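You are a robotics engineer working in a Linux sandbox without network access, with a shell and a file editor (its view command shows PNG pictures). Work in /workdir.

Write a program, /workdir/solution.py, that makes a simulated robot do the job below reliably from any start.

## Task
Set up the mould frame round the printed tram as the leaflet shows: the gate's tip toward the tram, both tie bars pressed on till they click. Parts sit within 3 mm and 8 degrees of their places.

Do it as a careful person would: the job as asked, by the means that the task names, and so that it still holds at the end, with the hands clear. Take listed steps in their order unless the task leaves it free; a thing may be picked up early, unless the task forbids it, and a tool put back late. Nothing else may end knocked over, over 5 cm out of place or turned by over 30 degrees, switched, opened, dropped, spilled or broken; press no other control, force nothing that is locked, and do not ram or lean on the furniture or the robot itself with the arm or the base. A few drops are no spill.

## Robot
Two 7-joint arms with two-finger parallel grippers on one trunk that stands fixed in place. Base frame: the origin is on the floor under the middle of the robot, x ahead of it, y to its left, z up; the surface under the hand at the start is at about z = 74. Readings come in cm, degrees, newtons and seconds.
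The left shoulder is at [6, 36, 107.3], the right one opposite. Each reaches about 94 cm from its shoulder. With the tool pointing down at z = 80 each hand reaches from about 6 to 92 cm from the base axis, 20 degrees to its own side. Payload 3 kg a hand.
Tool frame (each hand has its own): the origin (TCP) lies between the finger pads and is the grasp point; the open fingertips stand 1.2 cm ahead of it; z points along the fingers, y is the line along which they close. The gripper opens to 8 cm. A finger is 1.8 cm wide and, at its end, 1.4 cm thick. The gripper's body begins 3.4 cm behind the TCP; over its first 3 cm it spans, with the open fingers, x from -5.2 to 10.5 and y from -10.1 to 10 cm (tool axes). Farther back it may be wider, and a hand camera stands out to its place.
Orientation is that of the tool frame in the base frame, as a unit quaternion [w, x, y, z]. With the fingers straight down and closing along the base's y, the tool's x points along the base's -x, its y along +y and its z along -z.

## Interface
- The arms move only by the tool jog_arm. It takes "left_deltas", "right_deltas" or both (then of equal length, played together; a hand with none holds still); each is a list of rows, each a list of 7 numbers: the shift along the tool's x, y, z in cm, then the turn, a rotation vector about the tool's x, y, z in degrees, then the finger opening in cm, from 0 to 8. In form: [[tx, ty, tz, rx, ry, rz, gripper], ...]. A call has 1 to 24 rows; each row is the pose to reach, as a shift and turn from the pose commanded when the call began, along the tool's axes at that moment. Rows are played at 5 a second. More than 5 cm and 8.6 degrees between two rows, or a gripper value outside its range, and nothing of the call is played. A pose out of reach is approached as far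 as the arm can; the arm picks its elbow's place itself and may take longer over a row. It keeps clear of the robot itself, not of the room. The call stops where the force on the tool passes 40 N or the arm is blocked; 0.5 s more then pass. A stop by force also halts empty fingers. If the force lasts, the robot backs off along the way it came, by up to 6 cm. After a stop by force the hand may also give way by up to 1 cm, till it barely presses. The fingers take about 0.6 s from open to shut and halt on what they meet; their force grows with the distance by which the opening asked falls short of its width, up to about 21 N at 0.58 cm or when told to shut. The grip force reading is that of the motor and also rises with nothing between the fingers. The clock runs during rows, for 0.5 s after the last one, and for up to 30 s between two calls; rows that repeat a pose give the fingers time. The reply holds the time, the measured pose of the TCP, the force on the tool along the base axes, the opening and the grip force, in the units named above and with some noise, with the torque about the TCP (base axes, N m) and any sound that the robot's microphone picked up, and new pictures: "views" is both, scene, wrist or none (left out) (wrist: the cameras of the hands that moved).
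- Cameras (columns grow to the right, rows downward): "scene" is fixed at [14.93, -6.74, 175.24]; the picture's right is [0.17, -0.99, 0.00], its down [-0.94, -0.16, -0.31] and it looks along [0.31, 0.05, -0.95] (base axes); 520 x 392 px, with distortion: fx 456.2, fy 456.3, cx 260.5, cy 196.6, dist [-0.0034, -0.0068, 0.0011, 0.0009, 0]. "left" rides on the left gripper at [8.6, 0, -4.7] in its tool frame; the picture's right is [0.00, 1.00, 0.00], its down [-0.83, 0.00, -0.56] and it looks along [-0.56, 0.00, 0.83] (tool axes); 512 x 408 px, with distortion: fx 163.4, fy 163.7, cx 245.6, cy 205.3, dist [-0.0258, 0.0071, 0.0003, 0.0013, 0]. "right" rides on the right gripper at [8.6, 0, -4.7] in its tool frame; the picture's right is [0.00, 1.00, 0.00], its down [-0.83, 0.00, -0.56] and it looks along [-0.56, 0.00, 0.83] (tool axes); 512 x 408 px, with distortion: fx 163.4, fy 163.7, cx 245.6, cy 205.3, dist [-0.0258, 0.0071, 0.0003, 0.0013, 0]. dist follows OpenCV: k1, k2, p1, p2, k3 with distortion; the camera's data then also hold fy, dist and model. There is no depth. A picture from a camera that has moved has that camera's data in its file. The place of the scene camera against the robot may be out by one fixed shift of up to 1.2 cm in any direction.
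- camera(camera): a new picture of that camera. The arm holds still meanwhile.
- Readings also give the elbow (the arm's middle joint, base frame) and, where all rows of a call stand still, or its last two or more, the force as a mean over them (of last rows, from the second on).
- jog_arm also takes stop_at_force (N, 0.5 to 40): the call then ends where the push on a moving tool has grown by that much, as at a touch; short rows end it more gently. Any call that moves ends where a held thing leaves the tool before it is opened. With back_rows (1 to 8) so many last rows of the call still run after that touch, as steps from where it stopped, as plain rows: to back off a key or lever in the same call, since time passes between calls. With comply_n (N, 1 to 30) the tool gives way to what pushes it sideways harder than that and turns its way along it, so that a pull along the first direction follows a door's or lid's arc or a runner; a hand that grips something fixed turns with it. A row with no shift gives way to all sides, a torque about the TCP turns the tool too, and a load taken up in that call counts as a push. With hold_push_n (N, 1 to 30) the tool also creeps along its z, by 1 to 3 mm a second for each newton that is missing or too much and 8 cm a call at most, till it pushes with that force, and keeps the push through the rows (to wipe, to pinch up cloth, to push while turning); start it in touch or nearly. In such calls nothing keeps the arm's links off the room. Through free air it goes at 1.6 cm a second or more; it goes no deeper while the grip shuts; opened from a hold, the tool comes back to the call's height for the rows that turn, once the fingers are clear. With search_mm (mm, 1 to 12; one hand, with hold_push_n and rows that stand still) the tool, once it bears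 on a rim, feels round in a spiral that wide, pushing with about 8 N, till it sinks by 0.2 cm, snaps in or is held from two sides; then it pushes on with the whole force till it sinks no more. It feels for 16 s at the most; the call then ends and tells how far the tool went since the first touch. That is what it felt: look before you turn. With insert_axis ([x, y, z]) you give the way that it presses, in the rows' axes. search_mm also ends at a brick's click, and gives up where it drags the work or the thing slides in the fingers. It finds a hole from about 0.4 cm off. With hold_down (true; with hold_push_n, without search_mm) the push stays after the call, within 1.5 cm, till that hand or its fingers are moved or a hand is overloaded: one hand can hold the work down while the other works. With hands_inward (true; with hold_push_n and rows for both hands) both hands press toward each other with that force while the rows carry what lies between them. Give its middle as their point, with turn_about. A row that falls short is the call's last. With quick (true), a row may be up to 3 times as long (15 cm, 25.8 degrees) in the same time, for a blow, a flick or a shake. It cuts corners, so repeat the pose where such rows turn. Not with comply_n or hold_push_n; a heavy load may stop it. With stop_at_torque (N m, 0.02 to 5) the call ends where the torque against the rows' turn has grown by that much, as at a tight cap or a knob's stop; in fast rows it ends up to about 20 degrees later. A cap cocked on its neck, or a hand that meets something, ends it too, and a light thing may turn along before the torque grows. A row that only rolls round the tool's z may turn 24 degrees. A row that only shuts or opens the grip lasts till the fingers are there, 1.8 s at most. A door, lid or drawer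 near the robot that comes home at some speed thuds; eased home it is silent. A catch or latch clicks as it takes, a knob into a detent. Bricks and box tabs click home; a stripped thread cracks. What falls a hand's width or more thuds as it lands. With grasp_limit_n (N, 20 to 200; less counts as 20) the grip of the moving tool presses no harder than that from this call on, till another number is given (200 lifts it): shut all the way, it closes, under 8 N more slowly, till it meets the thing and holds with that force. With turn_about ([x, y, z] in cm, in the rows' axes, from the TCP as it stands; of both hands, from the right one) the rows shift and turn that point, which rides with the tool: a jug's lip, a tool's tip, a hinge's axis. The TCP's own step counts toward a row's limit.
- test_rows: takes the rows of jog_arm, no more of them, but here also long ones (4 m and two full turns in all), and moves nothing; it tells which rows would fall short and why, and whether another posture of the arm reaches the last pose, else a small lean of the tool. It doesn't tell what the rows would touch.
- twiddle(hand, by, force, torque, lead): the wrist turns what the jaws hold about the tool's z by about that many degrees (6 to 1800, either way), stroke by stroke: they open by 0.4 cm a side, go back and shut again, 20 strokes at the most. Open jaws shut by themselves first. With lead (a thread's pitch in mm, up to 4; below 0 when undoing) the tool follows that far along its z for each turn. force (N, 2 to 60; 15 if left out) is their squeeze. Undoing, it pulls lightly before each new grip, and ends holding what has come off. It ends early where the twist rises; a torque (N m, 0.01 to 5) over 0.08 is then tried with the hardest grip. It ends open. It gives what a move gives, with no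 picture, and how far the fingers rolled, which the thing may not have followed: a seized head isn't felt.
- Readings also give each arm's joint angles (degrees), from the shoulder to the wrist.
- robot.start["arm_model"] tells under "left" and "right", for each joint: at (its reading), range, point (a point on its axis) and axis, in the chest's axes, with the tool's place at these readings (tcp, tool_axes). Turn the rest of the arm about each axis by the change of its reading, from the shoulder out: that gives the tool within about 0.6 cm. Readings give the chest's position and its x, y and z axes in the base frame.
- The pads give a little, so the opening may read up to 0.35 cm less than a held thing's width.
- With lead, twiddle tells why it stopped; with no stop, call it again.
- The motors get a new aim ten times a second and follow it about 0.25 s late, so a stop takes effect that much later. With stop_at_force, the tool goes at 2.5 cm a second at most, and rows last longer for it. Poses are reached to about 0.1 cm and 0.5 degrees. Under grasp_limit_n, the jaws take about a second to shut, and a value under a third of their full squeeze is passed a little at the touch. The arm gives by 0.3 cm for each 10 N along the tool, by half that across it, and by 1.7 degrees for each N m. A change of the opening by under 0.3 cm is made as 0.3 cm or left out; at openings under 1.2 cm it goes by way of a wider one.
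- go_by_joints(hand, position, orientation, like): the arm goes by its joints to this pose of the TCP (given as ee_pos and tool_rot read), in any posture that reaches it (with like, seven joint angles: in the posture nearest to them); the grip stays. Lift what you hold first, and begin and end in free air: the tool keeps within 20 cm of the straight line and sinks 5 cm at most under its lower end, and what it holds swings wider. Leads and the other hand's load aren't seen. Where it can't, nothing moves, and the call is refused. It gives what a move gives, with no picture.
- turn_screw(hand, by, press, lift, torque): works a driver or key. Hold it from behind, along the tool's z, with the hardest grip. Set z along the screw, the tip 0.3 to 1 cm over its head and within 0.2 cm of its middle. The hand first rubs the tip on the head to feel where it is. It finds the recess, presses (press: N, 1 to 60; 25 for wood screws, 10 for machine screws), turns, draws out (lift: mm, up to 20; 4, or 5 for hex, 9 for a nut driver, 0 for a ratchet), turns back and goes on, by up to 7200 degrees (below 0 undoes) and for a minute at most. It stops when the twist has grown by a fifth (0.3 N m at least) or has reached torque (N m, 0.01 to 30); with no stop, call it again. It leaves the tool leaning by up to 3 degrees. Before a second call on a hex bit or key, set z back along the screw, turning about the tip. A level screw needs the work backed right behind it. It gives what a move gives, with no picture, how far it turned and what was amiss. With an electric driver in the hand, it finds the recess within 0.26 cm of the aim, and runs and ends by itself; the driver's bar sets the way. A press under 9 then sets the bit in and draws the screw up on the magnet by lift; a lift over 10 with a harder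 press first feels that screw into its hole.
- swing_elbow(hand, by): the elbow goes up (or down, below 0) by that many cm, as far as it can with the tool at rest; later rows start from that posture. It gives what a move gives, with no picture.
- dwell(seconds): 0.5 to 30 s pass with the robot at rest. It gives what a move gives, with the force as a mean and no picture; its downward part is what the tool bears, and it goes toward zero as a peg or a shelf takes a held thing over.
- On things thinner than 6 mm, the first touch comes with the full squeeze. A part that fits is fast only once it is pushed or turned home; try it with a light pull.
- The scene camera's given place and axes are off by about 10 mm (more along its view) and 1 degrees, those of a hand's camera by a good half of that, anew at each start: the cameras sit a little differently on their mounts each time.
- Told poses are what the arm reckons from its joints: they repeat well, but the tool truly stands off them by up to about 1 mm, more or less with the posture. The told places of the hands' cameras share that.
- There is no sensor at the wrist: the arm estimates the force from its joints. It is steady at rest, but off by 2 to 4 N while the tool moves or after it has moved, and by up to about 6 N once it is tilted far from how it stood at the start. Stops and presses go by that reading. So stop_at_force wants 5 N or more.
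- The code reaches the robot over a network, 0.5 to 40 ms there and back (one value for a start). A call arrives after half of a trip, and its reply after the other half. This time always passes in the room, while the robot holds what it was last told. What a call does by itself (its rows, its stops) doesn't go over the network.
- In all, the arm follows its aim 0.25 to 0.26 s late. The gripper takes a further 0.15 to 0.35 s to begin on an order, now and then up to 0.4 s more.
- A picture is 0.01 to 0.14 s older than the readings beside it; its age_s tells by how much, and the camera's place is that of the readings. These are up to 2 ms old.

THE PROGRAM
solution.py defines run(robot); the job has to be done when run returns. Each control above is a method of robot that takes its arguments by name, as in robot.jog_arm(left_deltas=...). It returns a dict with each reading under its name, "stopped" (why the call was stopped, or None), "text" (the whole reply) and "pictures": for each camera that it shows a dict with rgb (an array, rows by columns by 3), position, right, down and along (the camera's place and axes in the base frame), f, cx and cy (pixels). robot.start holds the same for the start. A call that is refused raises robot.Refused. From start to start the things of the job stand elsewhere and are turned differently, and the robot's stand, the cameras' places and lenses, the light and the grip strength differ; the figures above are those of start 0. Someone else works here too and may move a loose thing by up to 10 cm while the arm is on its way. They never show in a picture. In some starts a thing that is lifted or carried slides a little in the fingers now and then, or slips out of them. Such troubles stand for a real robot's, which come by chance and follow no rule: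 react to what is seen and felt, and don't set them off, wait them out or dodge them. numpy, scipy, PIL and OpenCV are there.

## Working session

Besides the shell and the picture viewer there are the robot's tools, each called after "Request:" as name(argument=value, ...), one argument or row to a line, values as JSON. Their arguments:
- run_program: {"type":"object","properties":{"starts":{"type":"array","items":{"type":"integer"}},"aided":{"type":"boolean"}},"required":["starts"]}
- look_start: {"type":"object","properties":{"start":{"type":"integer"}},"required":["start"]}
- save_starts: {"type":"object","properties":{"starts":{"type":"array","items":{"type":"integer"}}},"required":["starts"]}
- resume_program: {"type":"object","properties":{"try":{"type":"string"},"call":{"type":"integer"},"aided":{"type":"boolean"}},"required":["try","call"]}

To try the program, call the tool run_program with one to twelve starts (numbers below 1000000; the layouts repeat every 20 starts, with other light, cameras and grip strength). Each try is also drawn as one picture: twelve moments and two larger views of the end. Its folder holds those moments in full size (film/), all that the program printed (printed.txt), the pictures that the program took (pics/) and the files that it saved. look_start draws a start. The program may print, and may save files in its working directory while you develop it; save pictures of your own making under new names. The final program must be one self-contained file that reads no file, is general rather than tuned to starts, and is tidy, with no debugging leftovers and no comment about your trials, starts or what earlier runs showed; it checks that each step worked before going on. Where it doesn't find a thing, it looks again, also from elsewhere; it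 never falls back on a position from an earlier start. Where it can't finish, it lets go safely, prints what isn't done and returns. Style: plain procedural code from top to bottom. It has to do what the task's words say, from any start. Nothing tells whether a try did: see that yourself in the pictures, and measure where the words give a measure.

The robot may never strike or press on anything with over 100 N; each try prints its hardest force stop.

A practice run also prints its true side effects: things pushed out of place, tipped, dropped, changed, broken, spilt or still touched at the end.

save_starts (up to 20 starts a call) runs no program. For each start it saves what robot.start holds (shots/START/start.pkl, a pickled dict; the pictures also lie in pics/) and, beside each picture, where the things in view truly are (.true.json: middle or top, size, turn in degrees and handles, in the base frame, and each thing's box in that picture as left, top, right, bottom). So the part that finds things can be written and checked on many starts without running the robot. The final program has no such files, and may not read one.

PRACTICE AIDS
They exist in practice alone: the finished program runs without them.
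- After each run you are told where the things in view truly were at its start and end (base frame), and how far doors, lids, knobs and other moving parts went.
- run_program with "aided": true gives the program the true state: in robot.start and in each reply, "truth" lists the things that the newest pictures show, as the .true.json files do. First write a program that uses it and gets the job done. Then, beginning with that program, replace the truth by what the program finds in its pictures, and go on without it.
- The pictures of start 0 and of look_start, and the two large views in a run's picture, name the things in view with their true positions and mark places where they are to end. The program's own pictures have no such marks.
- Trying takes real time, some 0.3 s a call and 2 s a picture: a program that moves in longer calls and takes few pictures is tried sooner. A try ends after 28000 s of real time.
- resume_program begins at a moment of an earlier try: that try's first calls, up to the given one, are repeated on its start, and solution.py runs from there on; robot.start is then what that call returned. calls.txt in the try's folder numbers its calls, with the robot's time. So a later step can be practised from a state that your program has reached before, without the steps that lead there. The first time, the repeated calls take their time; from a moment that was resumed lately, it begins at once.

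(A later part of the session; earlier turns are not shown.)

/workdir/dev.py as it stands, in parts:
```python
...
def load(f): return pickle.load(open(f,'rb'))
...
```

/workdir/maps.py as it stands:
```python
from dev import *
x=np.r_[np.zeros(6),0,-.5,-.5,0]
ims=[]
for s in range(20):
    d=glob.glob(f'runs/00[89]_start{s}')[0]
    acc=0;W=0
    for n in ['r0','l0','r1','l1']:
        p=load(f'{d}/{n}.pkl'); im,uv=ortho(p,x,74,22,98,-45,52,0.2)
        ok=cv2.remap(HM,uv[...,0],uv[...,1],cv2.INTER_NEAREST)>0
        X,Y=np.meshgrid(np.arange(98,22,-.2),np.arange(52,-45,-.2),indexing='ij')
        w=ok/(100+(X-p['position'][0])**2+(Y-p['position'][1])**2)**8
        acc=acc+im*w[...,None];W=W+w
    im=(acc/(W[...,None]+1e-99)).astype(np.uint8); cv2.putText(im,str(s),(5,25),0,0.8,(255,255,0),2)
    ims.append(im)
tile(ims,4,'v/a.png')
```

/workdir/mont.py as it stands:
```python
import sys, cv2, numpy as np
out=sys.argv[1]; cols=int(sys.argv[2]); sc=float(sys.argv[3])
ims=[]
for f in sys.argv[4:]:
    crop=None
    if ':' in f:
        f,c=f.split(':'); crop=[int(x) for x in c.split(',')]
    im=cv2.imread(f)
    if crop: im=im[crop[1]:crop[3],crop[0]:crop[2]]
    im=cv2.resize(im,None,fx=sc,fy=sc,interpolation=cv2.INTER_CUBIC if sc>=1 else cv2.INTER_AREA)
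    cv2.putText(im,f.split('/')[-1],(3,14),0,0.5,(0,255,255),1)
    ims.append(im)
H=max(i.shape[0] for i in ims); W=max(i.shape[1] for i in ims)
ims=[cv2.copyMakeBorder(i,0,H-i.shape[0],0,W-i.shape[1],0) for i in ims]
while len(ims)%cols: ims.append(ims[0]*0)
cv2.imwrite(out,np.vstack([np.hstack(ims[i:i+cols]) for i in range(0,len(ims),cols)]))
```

View /workdir/start0/pics/000_scene.png

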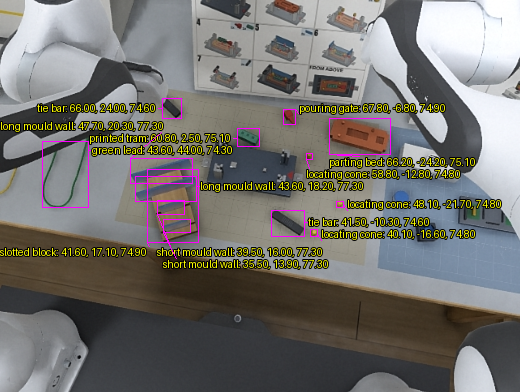

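```bash
cd /workdir && python mont.py v/a.png 2 1.6 runs/008_start0/r0.png runs/008_start0/l0.png runs/008_start0/r1.png runs/008_start0/l1.png && ls runs/003_start0 runs/004_start0 runs/002_start1 | head -120
```

```text
runs/002_start1:
pics

runs/003_start0:
a0.pkl
a0.png
b0.pkl
b0.png
b1.pkl
b1.png
calls.txt
film
film.png
l00.pkl
l00.png
l01.pkl
l01.png
l10.pkl
l10.png
l11.pkl
l11.png
l20.pkl
l20.png
l21.pkl
l21.png
pics
printed.txt
s0.pkl
s0.png
solution.py

runs/004_start0:
b00.pkl
b00.png
b01.pkl
b01.png
b02.pkl
b02.png
b03.pkl
b03.png
b04.pkl
b04.png
b05.pkl
b05.png
b06.pkl
b06.png
b07.pkl
b07.png
b08.pkl
b08.png
b09.pkl
b09.png
b10.pkl
b10.png
b11.pkl
b11.png
b12.pkl
b12.png
b13.pkl
b13.png
b14.pkl
b14.png
b15.pkl
b15.png
b16.pkl
b16.png
b17.pkl
b17.png
b18.pkl
b18.png
b19.pkl
b19.png
b20.pkl
b20.png
b21.pkl
b21.png
b22.pkl
b22.png
b23.pkl
b23.png
b24.pkl
b24.png
bed0.pkl
bed0.png
bed1.pkl
bed1.png
bed2.pkl
bed2.png
bed3.pkl
bed3.png
bed4.pkl
bed4.png
bed5.pkl
bed5.png
calls.txt
cone0.pkl
cone0.png
cone1.pkl
cone1.png
cone2.pkl
cone2.png
cone3.pkl
cone3.png
cone4.pkl
cone4.png
cone5.pkl
cone5.png
film
film.png
gate0.pkl
gate0.png
gate1.pkl
gate1.png
gate2.pkl
gate2.png
gate3.pkl
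gate3.png
gate4.pkl
gate4.png
gate5.pkl
```

View /workdir/v/a.png

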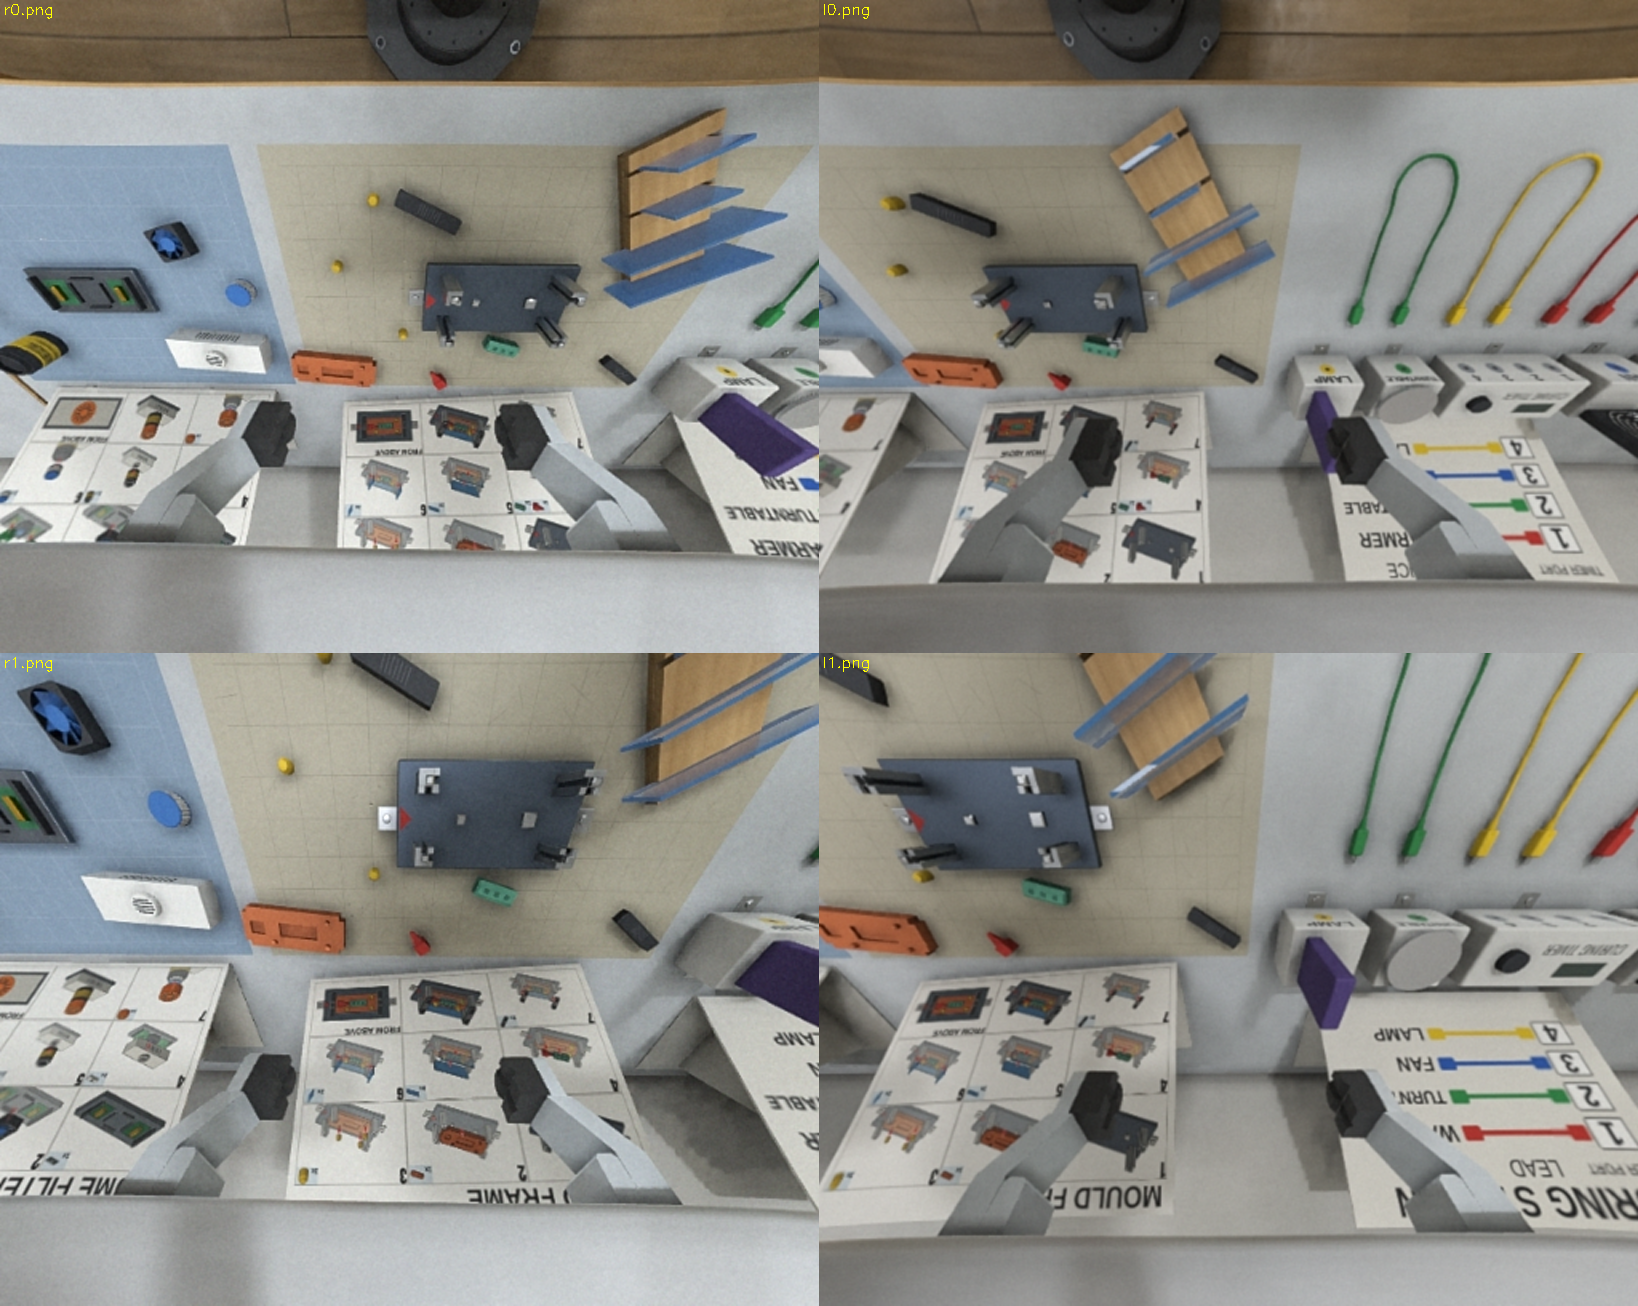

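```bash
cd /workdir && python mont.py v/a.png 3 1.2 runs/003_start0/l00.png runs/003_start0/l01.png runs/003_start0/l10.png runs/003_start0/l11.png runs/003_start0/l20.png runs/003_start0/l21.png && ls runs/005_start0 runs/007_start0 | tr '\n' ' '
```

```text
runs/005_start0: bed0.pkl bed0.png bed1.pkl bed1.png bed2.pkl bed2.png bed3.pkl bed3.png bed4.pkl bed4.png bed_at.pkl bed_at.png bed_grip.pkl bed_grip.png bed_own.pkl bed_own.png bed_pre.pkl bed_pre.png calls.txt cone0.pkl cone0.png cone1.pkl cone1.png cone2.pkl cone2.png cone3.pkl cone3.png cone4.pkl cone4.png cone_at.pkl cone_at.png cone_grip.pkl cone_grip.png cone_own.pkl cone_own.png cone_pre.pkl cone_pre.png film film.png pics printed.txt solution.py tie0.pkl tie0.png tie1.pkl tie1.png tie2.pkl tie2.png tie3.pkl tie3.png tie4.pkl tie4.png tie_at.pkl tie_at.png tie_grip.pkl tie_grip.png tie_own.pkl tie_own.png tie_pre.pkl tie_pre.png  runs/007_start0: b00.pkl b00.png b01.pkl b01.png b02.pkl b02.png b03.pkl b03.png b04.pkl b04.png b05.pkl b05.png b06.pkl b06.png b07.pkl b07.png b08.pkl b08.png b09.pkl b09.png b10.pkl b10.png b11.pkl b11.png calls.txt end.pkl end.png film film.png gate_at.pkl gate_at.png gate_held.pkl gate_held.png gate_pre.pkl gate_pre.png gate_side.pkl gate_side.png pics printed.txt solution.py tie0.pkl tie0.png tie1.pkl tie1.png tie2.pkl tie2.png tie3.pkl tie3.png tie4.pkl tie4.png tie5.pkl tie5.png tieb0.pkl tieb0.png tieb1.pkl tieb1.png tieb2.pkl tieb2.png tieb3.pkl tieb3.png tram_at.pkl tram_at.png tram_held.pkl tram_held.png tram_pre.pkl tram_pre.png tram_side.pkl tram_side.png w0.pkl w0.png w1.pkl w1.png w2.pkl w2.png w3.pkl w3.png w4.pkl w4.png w5.pkl w5.png w6.pkl w6.png w7.pkl w7.png w8.pkl w8.png w9.pkl w9.png wall_grip.pkl wall_grip.png wall_held.pkl wall_held.png wall_pre.pkl wall_pre.png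 wall_side.pkl wall_side.png 
```

View /workdir/v/a.png

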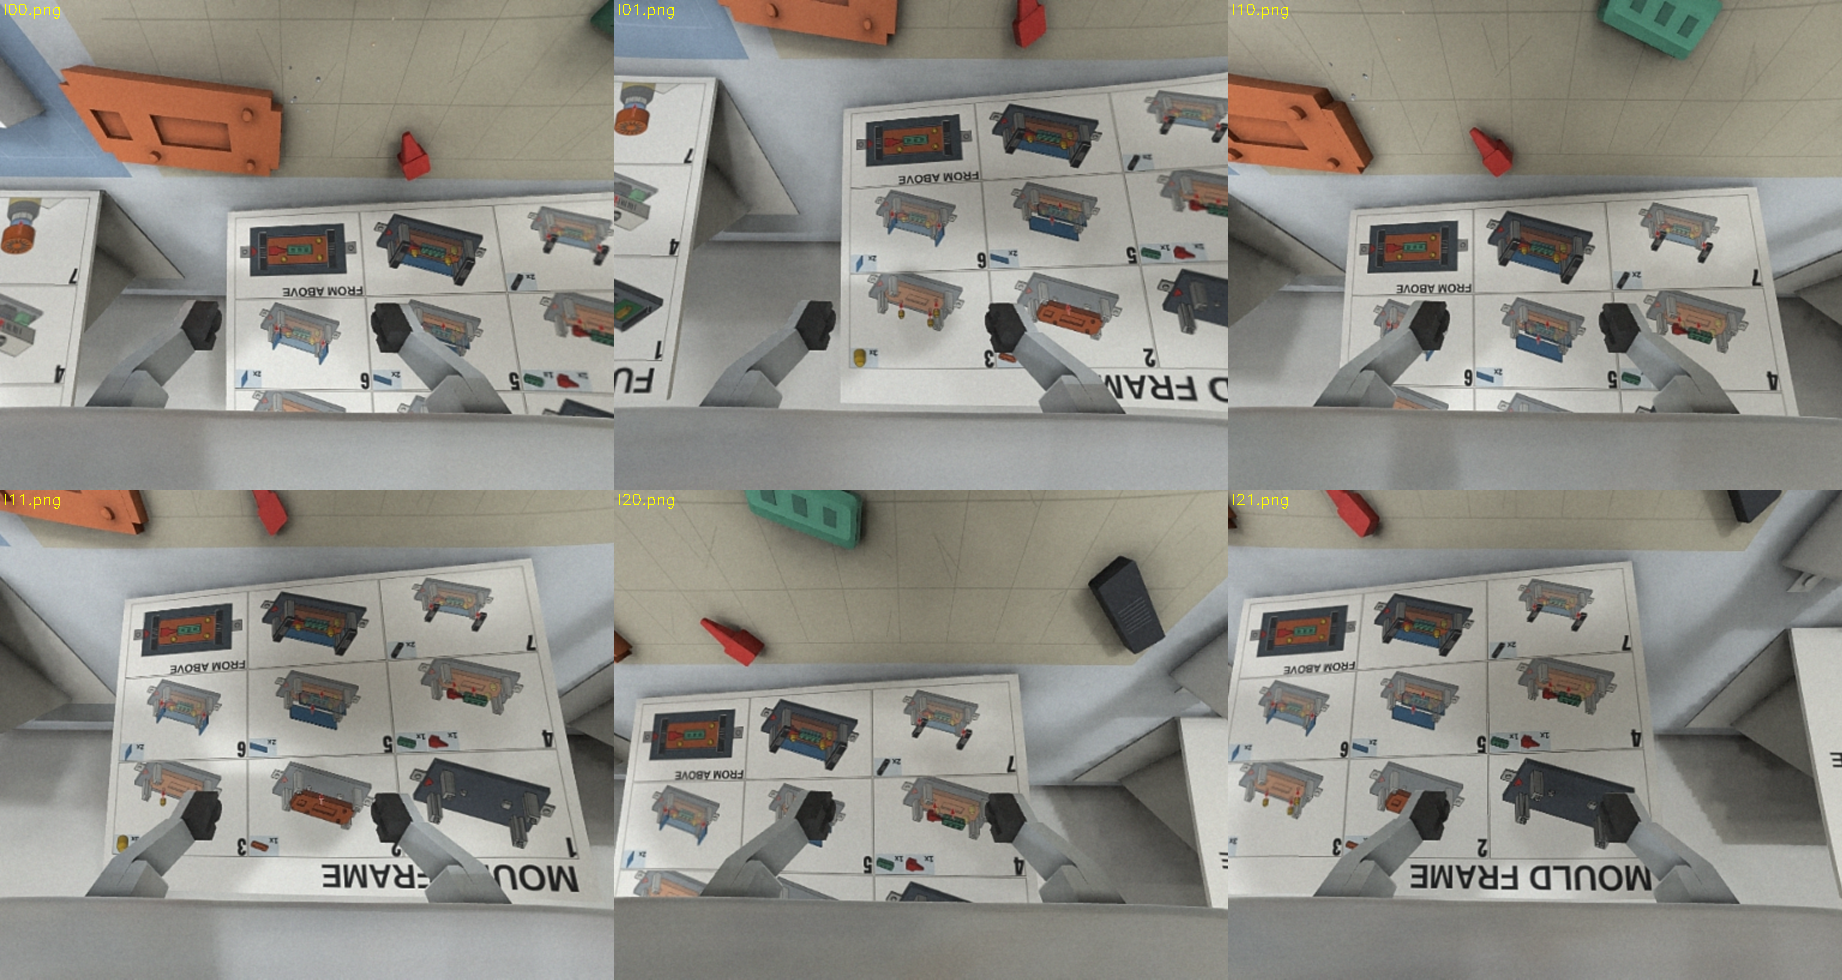

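```bash
cd /workdir && python mont.py v/a.png 3 1.2 runs/005_start0/cone_grip.png runs/005_start0/tie_grip.png runs/007_start0/gate_held.png runs/007_start0/tram_held.png runs/007_start0/wall_held.png runs/007_start0/wall_pre.png runs/004_start0/b00.png runs/004_start0/b05.png runs/004_start0/b14.png; cat runs/005_start0/calls.txt | head -20
```

```text
1 0.9 s jog_arm
2 2.9 s jog_arm
3 4.0 s jog_arm
4 4.8 s jog_arm
5 5.5 s jog_arm
6 6.2 s jog_arm
7 6.2 s camera
8 8.3 s jog_arm
9 8.3 s camera
10 9.8 s jog_arm
11 9.9 s camera
12 11.2 s jog_arm
13 13.2 s jog_arm
14 16.3 s jog_arm
15 17.5 s jog_arm
16 17.6 s camera
17 18.8 s jog_arm
18 19.6 s jog_arm
19 19.7 s camera
20 21.2 s jog_arm
```

View /workdir/v/a.png

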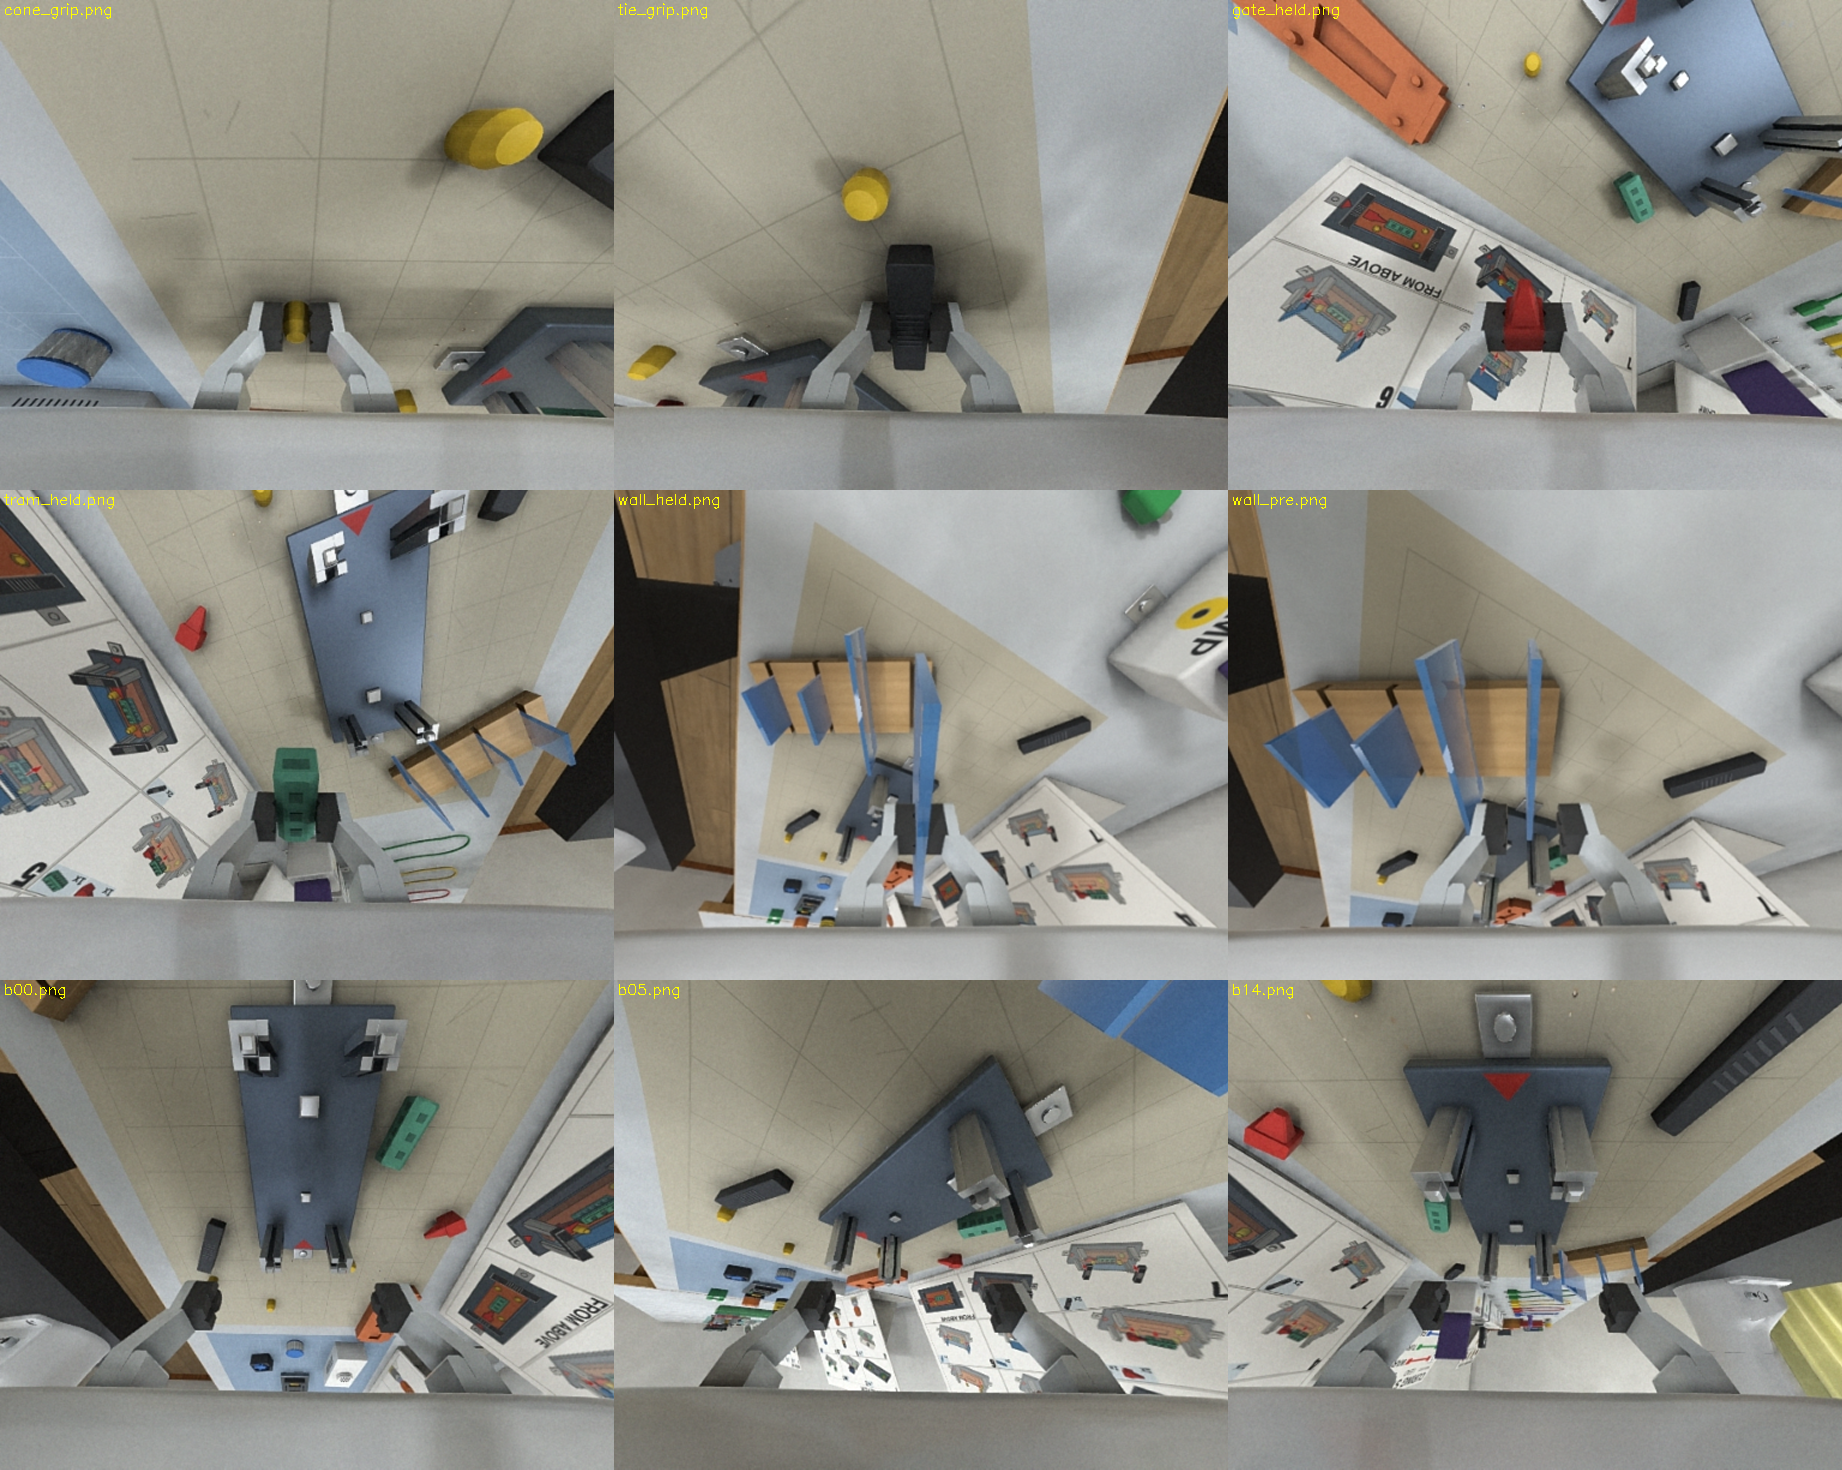

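```bash
cd /workdir && cat > cs.py <<'EOF'
from dev import *
import json
np.set_printoptions(suppress=True,linewidth=200,precision=2)
x=np.r_[np.zeros(6),0,-.5,-.5,0]
for s in range(20):
    d=glob.glob(f'runs/00[89]_start{s}')[0]
    out=[]
    for n in ['r0','r1','l0','l1']:
        p=load(f'{d}/{n}.pkl'); im=p['rgb'].astype(float)
        body=np.median(im[375:400,60:450].reshape(-1,3),0)
        mat=np.median(im[60:200,150:350].reshape(-1,3),0)
        out.append(f"{body.astype(int)} {(mat/body)}")
    print(s,' | '.join(out))
EOF
python cs.py; python fp.py; python - <<'EOF'
import pickle
s=pickle.load(open('/workdir/shots/0/start.pkl','rb'))
print(s.keys()); print(s['arm_model']['right'])
EOF
```

```text
0 [192 196 198] [0.81 0.81 0.73] | [194 198 201] [0.7  0.64 0.56] | [136 136 134] [1.04 0.99 0.93] | [162 163 163] [0.9  0.87 0.79]
1 [168 173 172] [0.71 0.72 0.7 ] | [154 158 157] [0.73 0.74 0.69] | [141 145 149] [0.91 0.86 0.77] | [158 162 168] [0.76 0.7  0.67]
2 [188 171 163] [0.86 0.85 0.74] | [201 184 175] [0.88 0.84 0.74] | [112 116 114] [0.87 0.78 0.67] | [114 118 116] [0.89 0.85 0.77]
3 [163 161 161] [0.77 0.75 0.66] | [153 152 151] [0.71 0.66 0.58] | [127 128 125] [1.04 0.97 0.87] | [132 134 132] [0.92 0.88 0.8 ]
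4 [175 167 164] [0.86 0.85 0.76] | [183 175 172] [0.88 0.83 0.77] | [146 157 165] [0.91 0.85 0.76] | [160 171 180] [0.87 0.85 0.78]
5 [115 111 103] [1.04 1.04 0.93] | [119 115 106] [0.93 0.86 0.78] | [98 99 95] [1.07 1.03 0.95] | [112 114 111] [0.9  0.84 0.77]
6 [166 163 157] [0.87 0.83 0.73] | [158 156 150] [0.78 0.71 0.64] | [131 133 127] [0.86 0.82 0.72] | [161 163 159] [0.74 0.67 0.62]
7 [161 156 150] [0.91 0.88 0.76] | [151 147 141] [0.78 0.71 0.66] | [125 122 112] [1.08 1.06 0.96] | [152 151 140] [0.93 0.88 0.81]
8 [179 178 174] [0.78 0.76 0.69] | [173 173 170] [0.82 0.76 0.71] | [150 148 147] [0.97 0.95 0.84] | [165 164 162] [0.87 0.82 0.75]
9 [141 137 136] [0.89 0.88 0.8 ] | [148 143 141] [0.81 0.78 0.69] | [119 130 135] [1.07 1.04 0.95] | [129 142 148] [0.91 0.86 0.78]
10 [110 115 111] [1.32 1.26 1.16] | [125 129 125] [0.94 0.88 0.84] | [125 123 120] [0.98 0.94 0.93] | [155 154 153] [0.84 0.81 0.75]
11 [164 165 160] [0.82 0.79 0.68] | [169 170 166] [0.78 0.72 0.62] | [141 146 143] [0.98 0.95 0.85] | [164 171 168] [0.8  0.77 0.69]
12 [171 168 159] [0.87 0.85 0.74] | [164 161 152] [0.9  0.85 0.76] | [122 125 122] [0.9  0.82 0.72] | [140 144 141] [0.85 0.82 0.74]
13 [178 172 163] [0.77 0.74 0.66] | [168 162 153] [0.76 0.71 0.63] | [131 130 128] [1.19 1.15 1.03] | [149 149 148] [0.99 0.95 0.86]
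14 [134 135 136] [0.84 0.84 0.79] | [134 136 137] [0.8  0.76 0.7 ] | [137 143 145] [0.87 0.84 0.76] | [169 177 179] [0.78 0.73 0.67]
15 [160 146 138] [0.86 0.79 0.67] | [158 144 136] [0.82 0.73 0.63] | [122 117 108] [1.18 1.16 1.06] | [151 146 137] [0.99 0.95 0.87]
16 [174 176 179] [0.77 0.78 0.72] | [169 171 175] [0.69 0.65 0.58] | [124 126 122] [1.12 1.08 1.02] | [141 144 142] [0.99 0.96 0.88]
17 [176 178 179] [0.76 0.73 0.64] | [187 190 191] [0.6  0.55 0.5 ] | [121 125 124] [1.07 1.05 0.98] | [156 161 163] [0.85 0.8  0.72]
18 [155 150 140] [0.85 0.81 0.71] | [160 155 145] [0.79 0.74 0.64] | [141 141 135] [1.   0.97 0.85] | [140 141 136] [0.85 0.82 0.74]
19 [139 141 146] [0.86 0.87 0.82] | [124 126 129] [0.78 0.75 0.68] | [118 120 123] [1.   0.98 0.89] | [141 145 148] [0.82 0.75 0.71]
med 0.145 29627 {'pu': 9.972, 'pv': 5.172, 'ph': 1.186, 'u0': 6.34, 'u1': 7.022, 'u2': 7.457, 'u3': 8.13, 'v0': 2.241, 'v1': 2.916, 'v2': 3.353, 'v3': 4.024, 'H': 6.459, 'su': 7.236, 'sv': 3.13, 'sw': 0.34, 'sh': 7.024, 'sc': 0.225, 'st': 7.17, 'a': -4.498, 'aw': 0.672, 'ah': 1.677, 'b': 3.005, 'bw': 0.434, 'bh': 1.819, 'tu': 12.169, 'tv': 1.167, 'th': 0.407, 'r0': 8.424, 'r1': 9.723, 'rv': 1.214, 'ch': 0.153, 'cd': 0.152, 'ue': 6.813, 've': 2.705, 'ac': 0.7, 'bc': 0.341} [52.817  0.022 74.   ] -89.97 [-0.02   0.446 -0.426] [-0.1  -0.48 -0.48] [ 0.  -0.5 -0.5  0. ]
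med 0.208 12350 {} [52.754  0.109 74.   ] -89.63 [-0.577 -0.109 -0.141] [-0.56  0.5  -0.01] [ 0.  -0.5 -0.5  0. ]
med 0.157 12485 {'pu': 9.937, 'pv': 5.178, 'ph': 1.139, 'u0': 6.312, 'u1': 6.998, 'u2': 7.425, 'u3': 8.096, 'v0': 2.241, 'v1': 2.921, 'v2': 3.331, 'v3': 4.007, 'H': 6.411, 'su': 7.201, 'sv': 3.115, 'sw': 0.349, 'sh': 6.985, 'sc': 0.226, 'st': 7.122, 'a': -4.495, 'aw': 0.431, 'ah': 1.586, 'b': 2.984, 'bw': 0.335, 'bh': 1.746, 'tu': 12.064, 'tv': 1.149, 'th': 0.488, 'r0': 8.457, 'r1': 9.92, 'rv': 1.434, 'ch': 0.152, 'cd': 0.169, 'ue': 6.759, 've': 2.673, 'ac': 0.691, 'bc': 0.362} [52.756  0.109 74.   ] -89.68 [-0.552 -0.148 -0.049] [-0.59  0.42  0.01] [ 0.  -0.5 -0.5  0. ]
med 0.239 4982 {} [ 66.184 -24.185  74.   ] -96.37 [-0.02   0.446 -0.426] [-0.1  -0.48 -0.48] [ 0.  -0.5 -0.5  0. ]
med 0.099 4962 {'L': 6.947, 'W': 2.856, 'l': 6.235, 'w': 2.127, 'H': 1.652, 't0': -3.233, 't1': 2.039, 'tw': 1.036, 'td': 1.2, 'g0': 4.072, 'g1': 5.944, 'gw': 0.935, 'gd': 1.2, 's0': -4.7, 's1': 2.77, 'sv': 1.804, 'sr': 0.349, 'sh': 2.117, 'sc': 0.352, 'st': 2.23} [ 66.189 -24.188  74.   ] -96.39 [-0.02   0.446 -0.426] [-0.1  -0.48 -0.48] [ 0.  -0.5 -0.5  0. ]
med 0.352 355 {} [ 48.11  -21.674  74.   ] -3.38 [-0.02   0.446 -0.426] [-0.1  -0.48 -0.48] [ 0.  -0.5 -0.5  0. ]
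med 0.131 342 {'r': 0.67, 'h': 1.107, 'r2': 0.454, 'h2': 1.644} [ 48.117 -21.674  74.   ] -13.24 [-0.02   0.446 -0.426] [-0.1  -0.48 -0.48] [ 0.  -0.5 -0.5  0. ]
med 0.536 4037 {} [60.803  2.569 74.   ] 73.21 [-0.02   0.446 -0.426] [-0.1  -0.48 -0.48] [ 0.  -0.5 -0.5  0. ]
med 0.165 3383 {'L': 2.56, 'W': 1.009, 'h': 1.869, 'l': 2.56, 'w': 0.658, 'H': 2.107, 'c': 0.085, 'lb': 2.379, 'wb': 0.896, 'hb': 0.218} [60.778  2.544 74.   ] 73.49 [-0.02   0.446 -0.426] [-0.1  -0.48 -0.48] [ 0.  -0.5 -0.5  0. ]
med 0.46 1716 {} [68.683 -6.195 74.   ] 35.47 [-0.02   0.446 -0.426] [-0.1  -0.48 -0.48] [ 0.  -0.5 -0.5  0. ]
med 0.155 1776 {'W': 0.889, 'H': 1.974, 'c': 0.065, 'wb': 0.796, 'hb': 0.263, 'tip': -2.866, 'w0': 0.688, 'z0': 0.727, 'z1': 1.684, 'w1': 0.241, 'z2': 1.043, 'z3': 1.355} [68.647 -6.207 74.   ] 36.16 [-0.02   0.446 -0.426] [-0.1  -0.48 -0.48] [ 0.  -0.5 -0.5  0. ]
med 0.355 1872 {} [ 41.515 -10.277  74.   ] -24.19 [-0.02   0.446 -0.426] [-0.1  -0.48 -0.48] [ 0.  -0.5 -0.5  0. ]
med 0.147 1856 {'L': 4.022, 'W': 0.899, 'H': 1.299} [ 41.498 -10.289  74.   ] -24.15 [-0.02   0.446 -0.426] [-0.1  -0.48 -0.48] [ 0.  -0.5 -0.5  0. ]
med 0.313 2630 {} [47.613 20.387 74.8  ] -61.9 [-0.552 -0.148 -0.049] [-0.59  0.42  0.01] [ 0.  -0.5 -0.5  0. ]
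med 0.112 2611 {'L': 6.755, 'W': 0.202, 'H': 5.074} [47.611 20.412 74.8  ] -61.88 [-0.552 -0.148 -0.049] [-0.59  0.42  0.01] [ 0.  -0.5 -0.5  0. ]
med 0.351 979 {} [35.479 13.953 74.8  ] -61.91 [-0.552 -0.148 -0.049] [-0.59  0.42  0.01] [ 0.  -0.5 -0.5  0. ]
med 0.101 962 {'L': 2.647, 'W': 0.202, 'H': 5.097} [35.466 13.981 74.8  ] -61.73 [-0.552 -0.148 -0.049] [-0.59  0.42  0.01] [ 0.  -0.5 -0.5  0. ]
dict_keys(['stopped', 'text', 'time', 'left_ee_pos', 'left_tool_rot', 'left_wrist_force', 'left_wrist_torque', 'left_grip_width', 'left_grasp_force', 'left_joint angles', 'left_elbow', 'right_ee_pos', 'right_tool_rot', 'right_wrist_force', 'right_wrist_torque', 'right_grip_width', 'right_grasp_force', 'right_joint angles', 'right_elbow', 'chest position', 'chest axes', 'pictures', 'arm_model'])
{'at': [5.33, 2.08, 4.58, 113.24, -0.22, 64.61, 10.02], 'range': [[-164.0, 164.0], [-99.0, 99.0], [-164.0, 164.0], [6.0, 174.0], [-164.0, 164.0], [-33.0, 179.0], [-209.0, 119.0]], 'point': [[6.0, -36.0, 0.0], [6.0, -36.0, 0.0], [7.14, -35.89, 31.58], [15.27, -34.47, 31.28], [52.93, -27.87, 22.32], [52.93, -27.87, 22.32], [61.61, -26.35, 11.63]], 'axis': [[0.0, 0.0, 1.0], [-0.0929, 0.9957, 0.0], [0.0362, 0.0034, 0.9993], [-0.172, 0.9851, 0.0029], [0.8903, 0.1567, -0.4276], [-0.1736, 0.9848, -0.0006], [0.0013, -0.0004, -1.0]], 'slides': [False, False, False, False, False, False, False], 'tcp': [61.62, -26.35, 1.63], 'tool_axes': [[-1.0, 0.0003, -0.0013], [0.0003, 1.0, -0.0004], [0.0013, -0.0004, -1.0]]}
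```

```bash
cd /workdir && grep -h -i -A6 "test_rows\|fall short\|reach" runs/00[3-7]_start0/printed.txt | head -40; python maps.py
```

```text
(no output)
```

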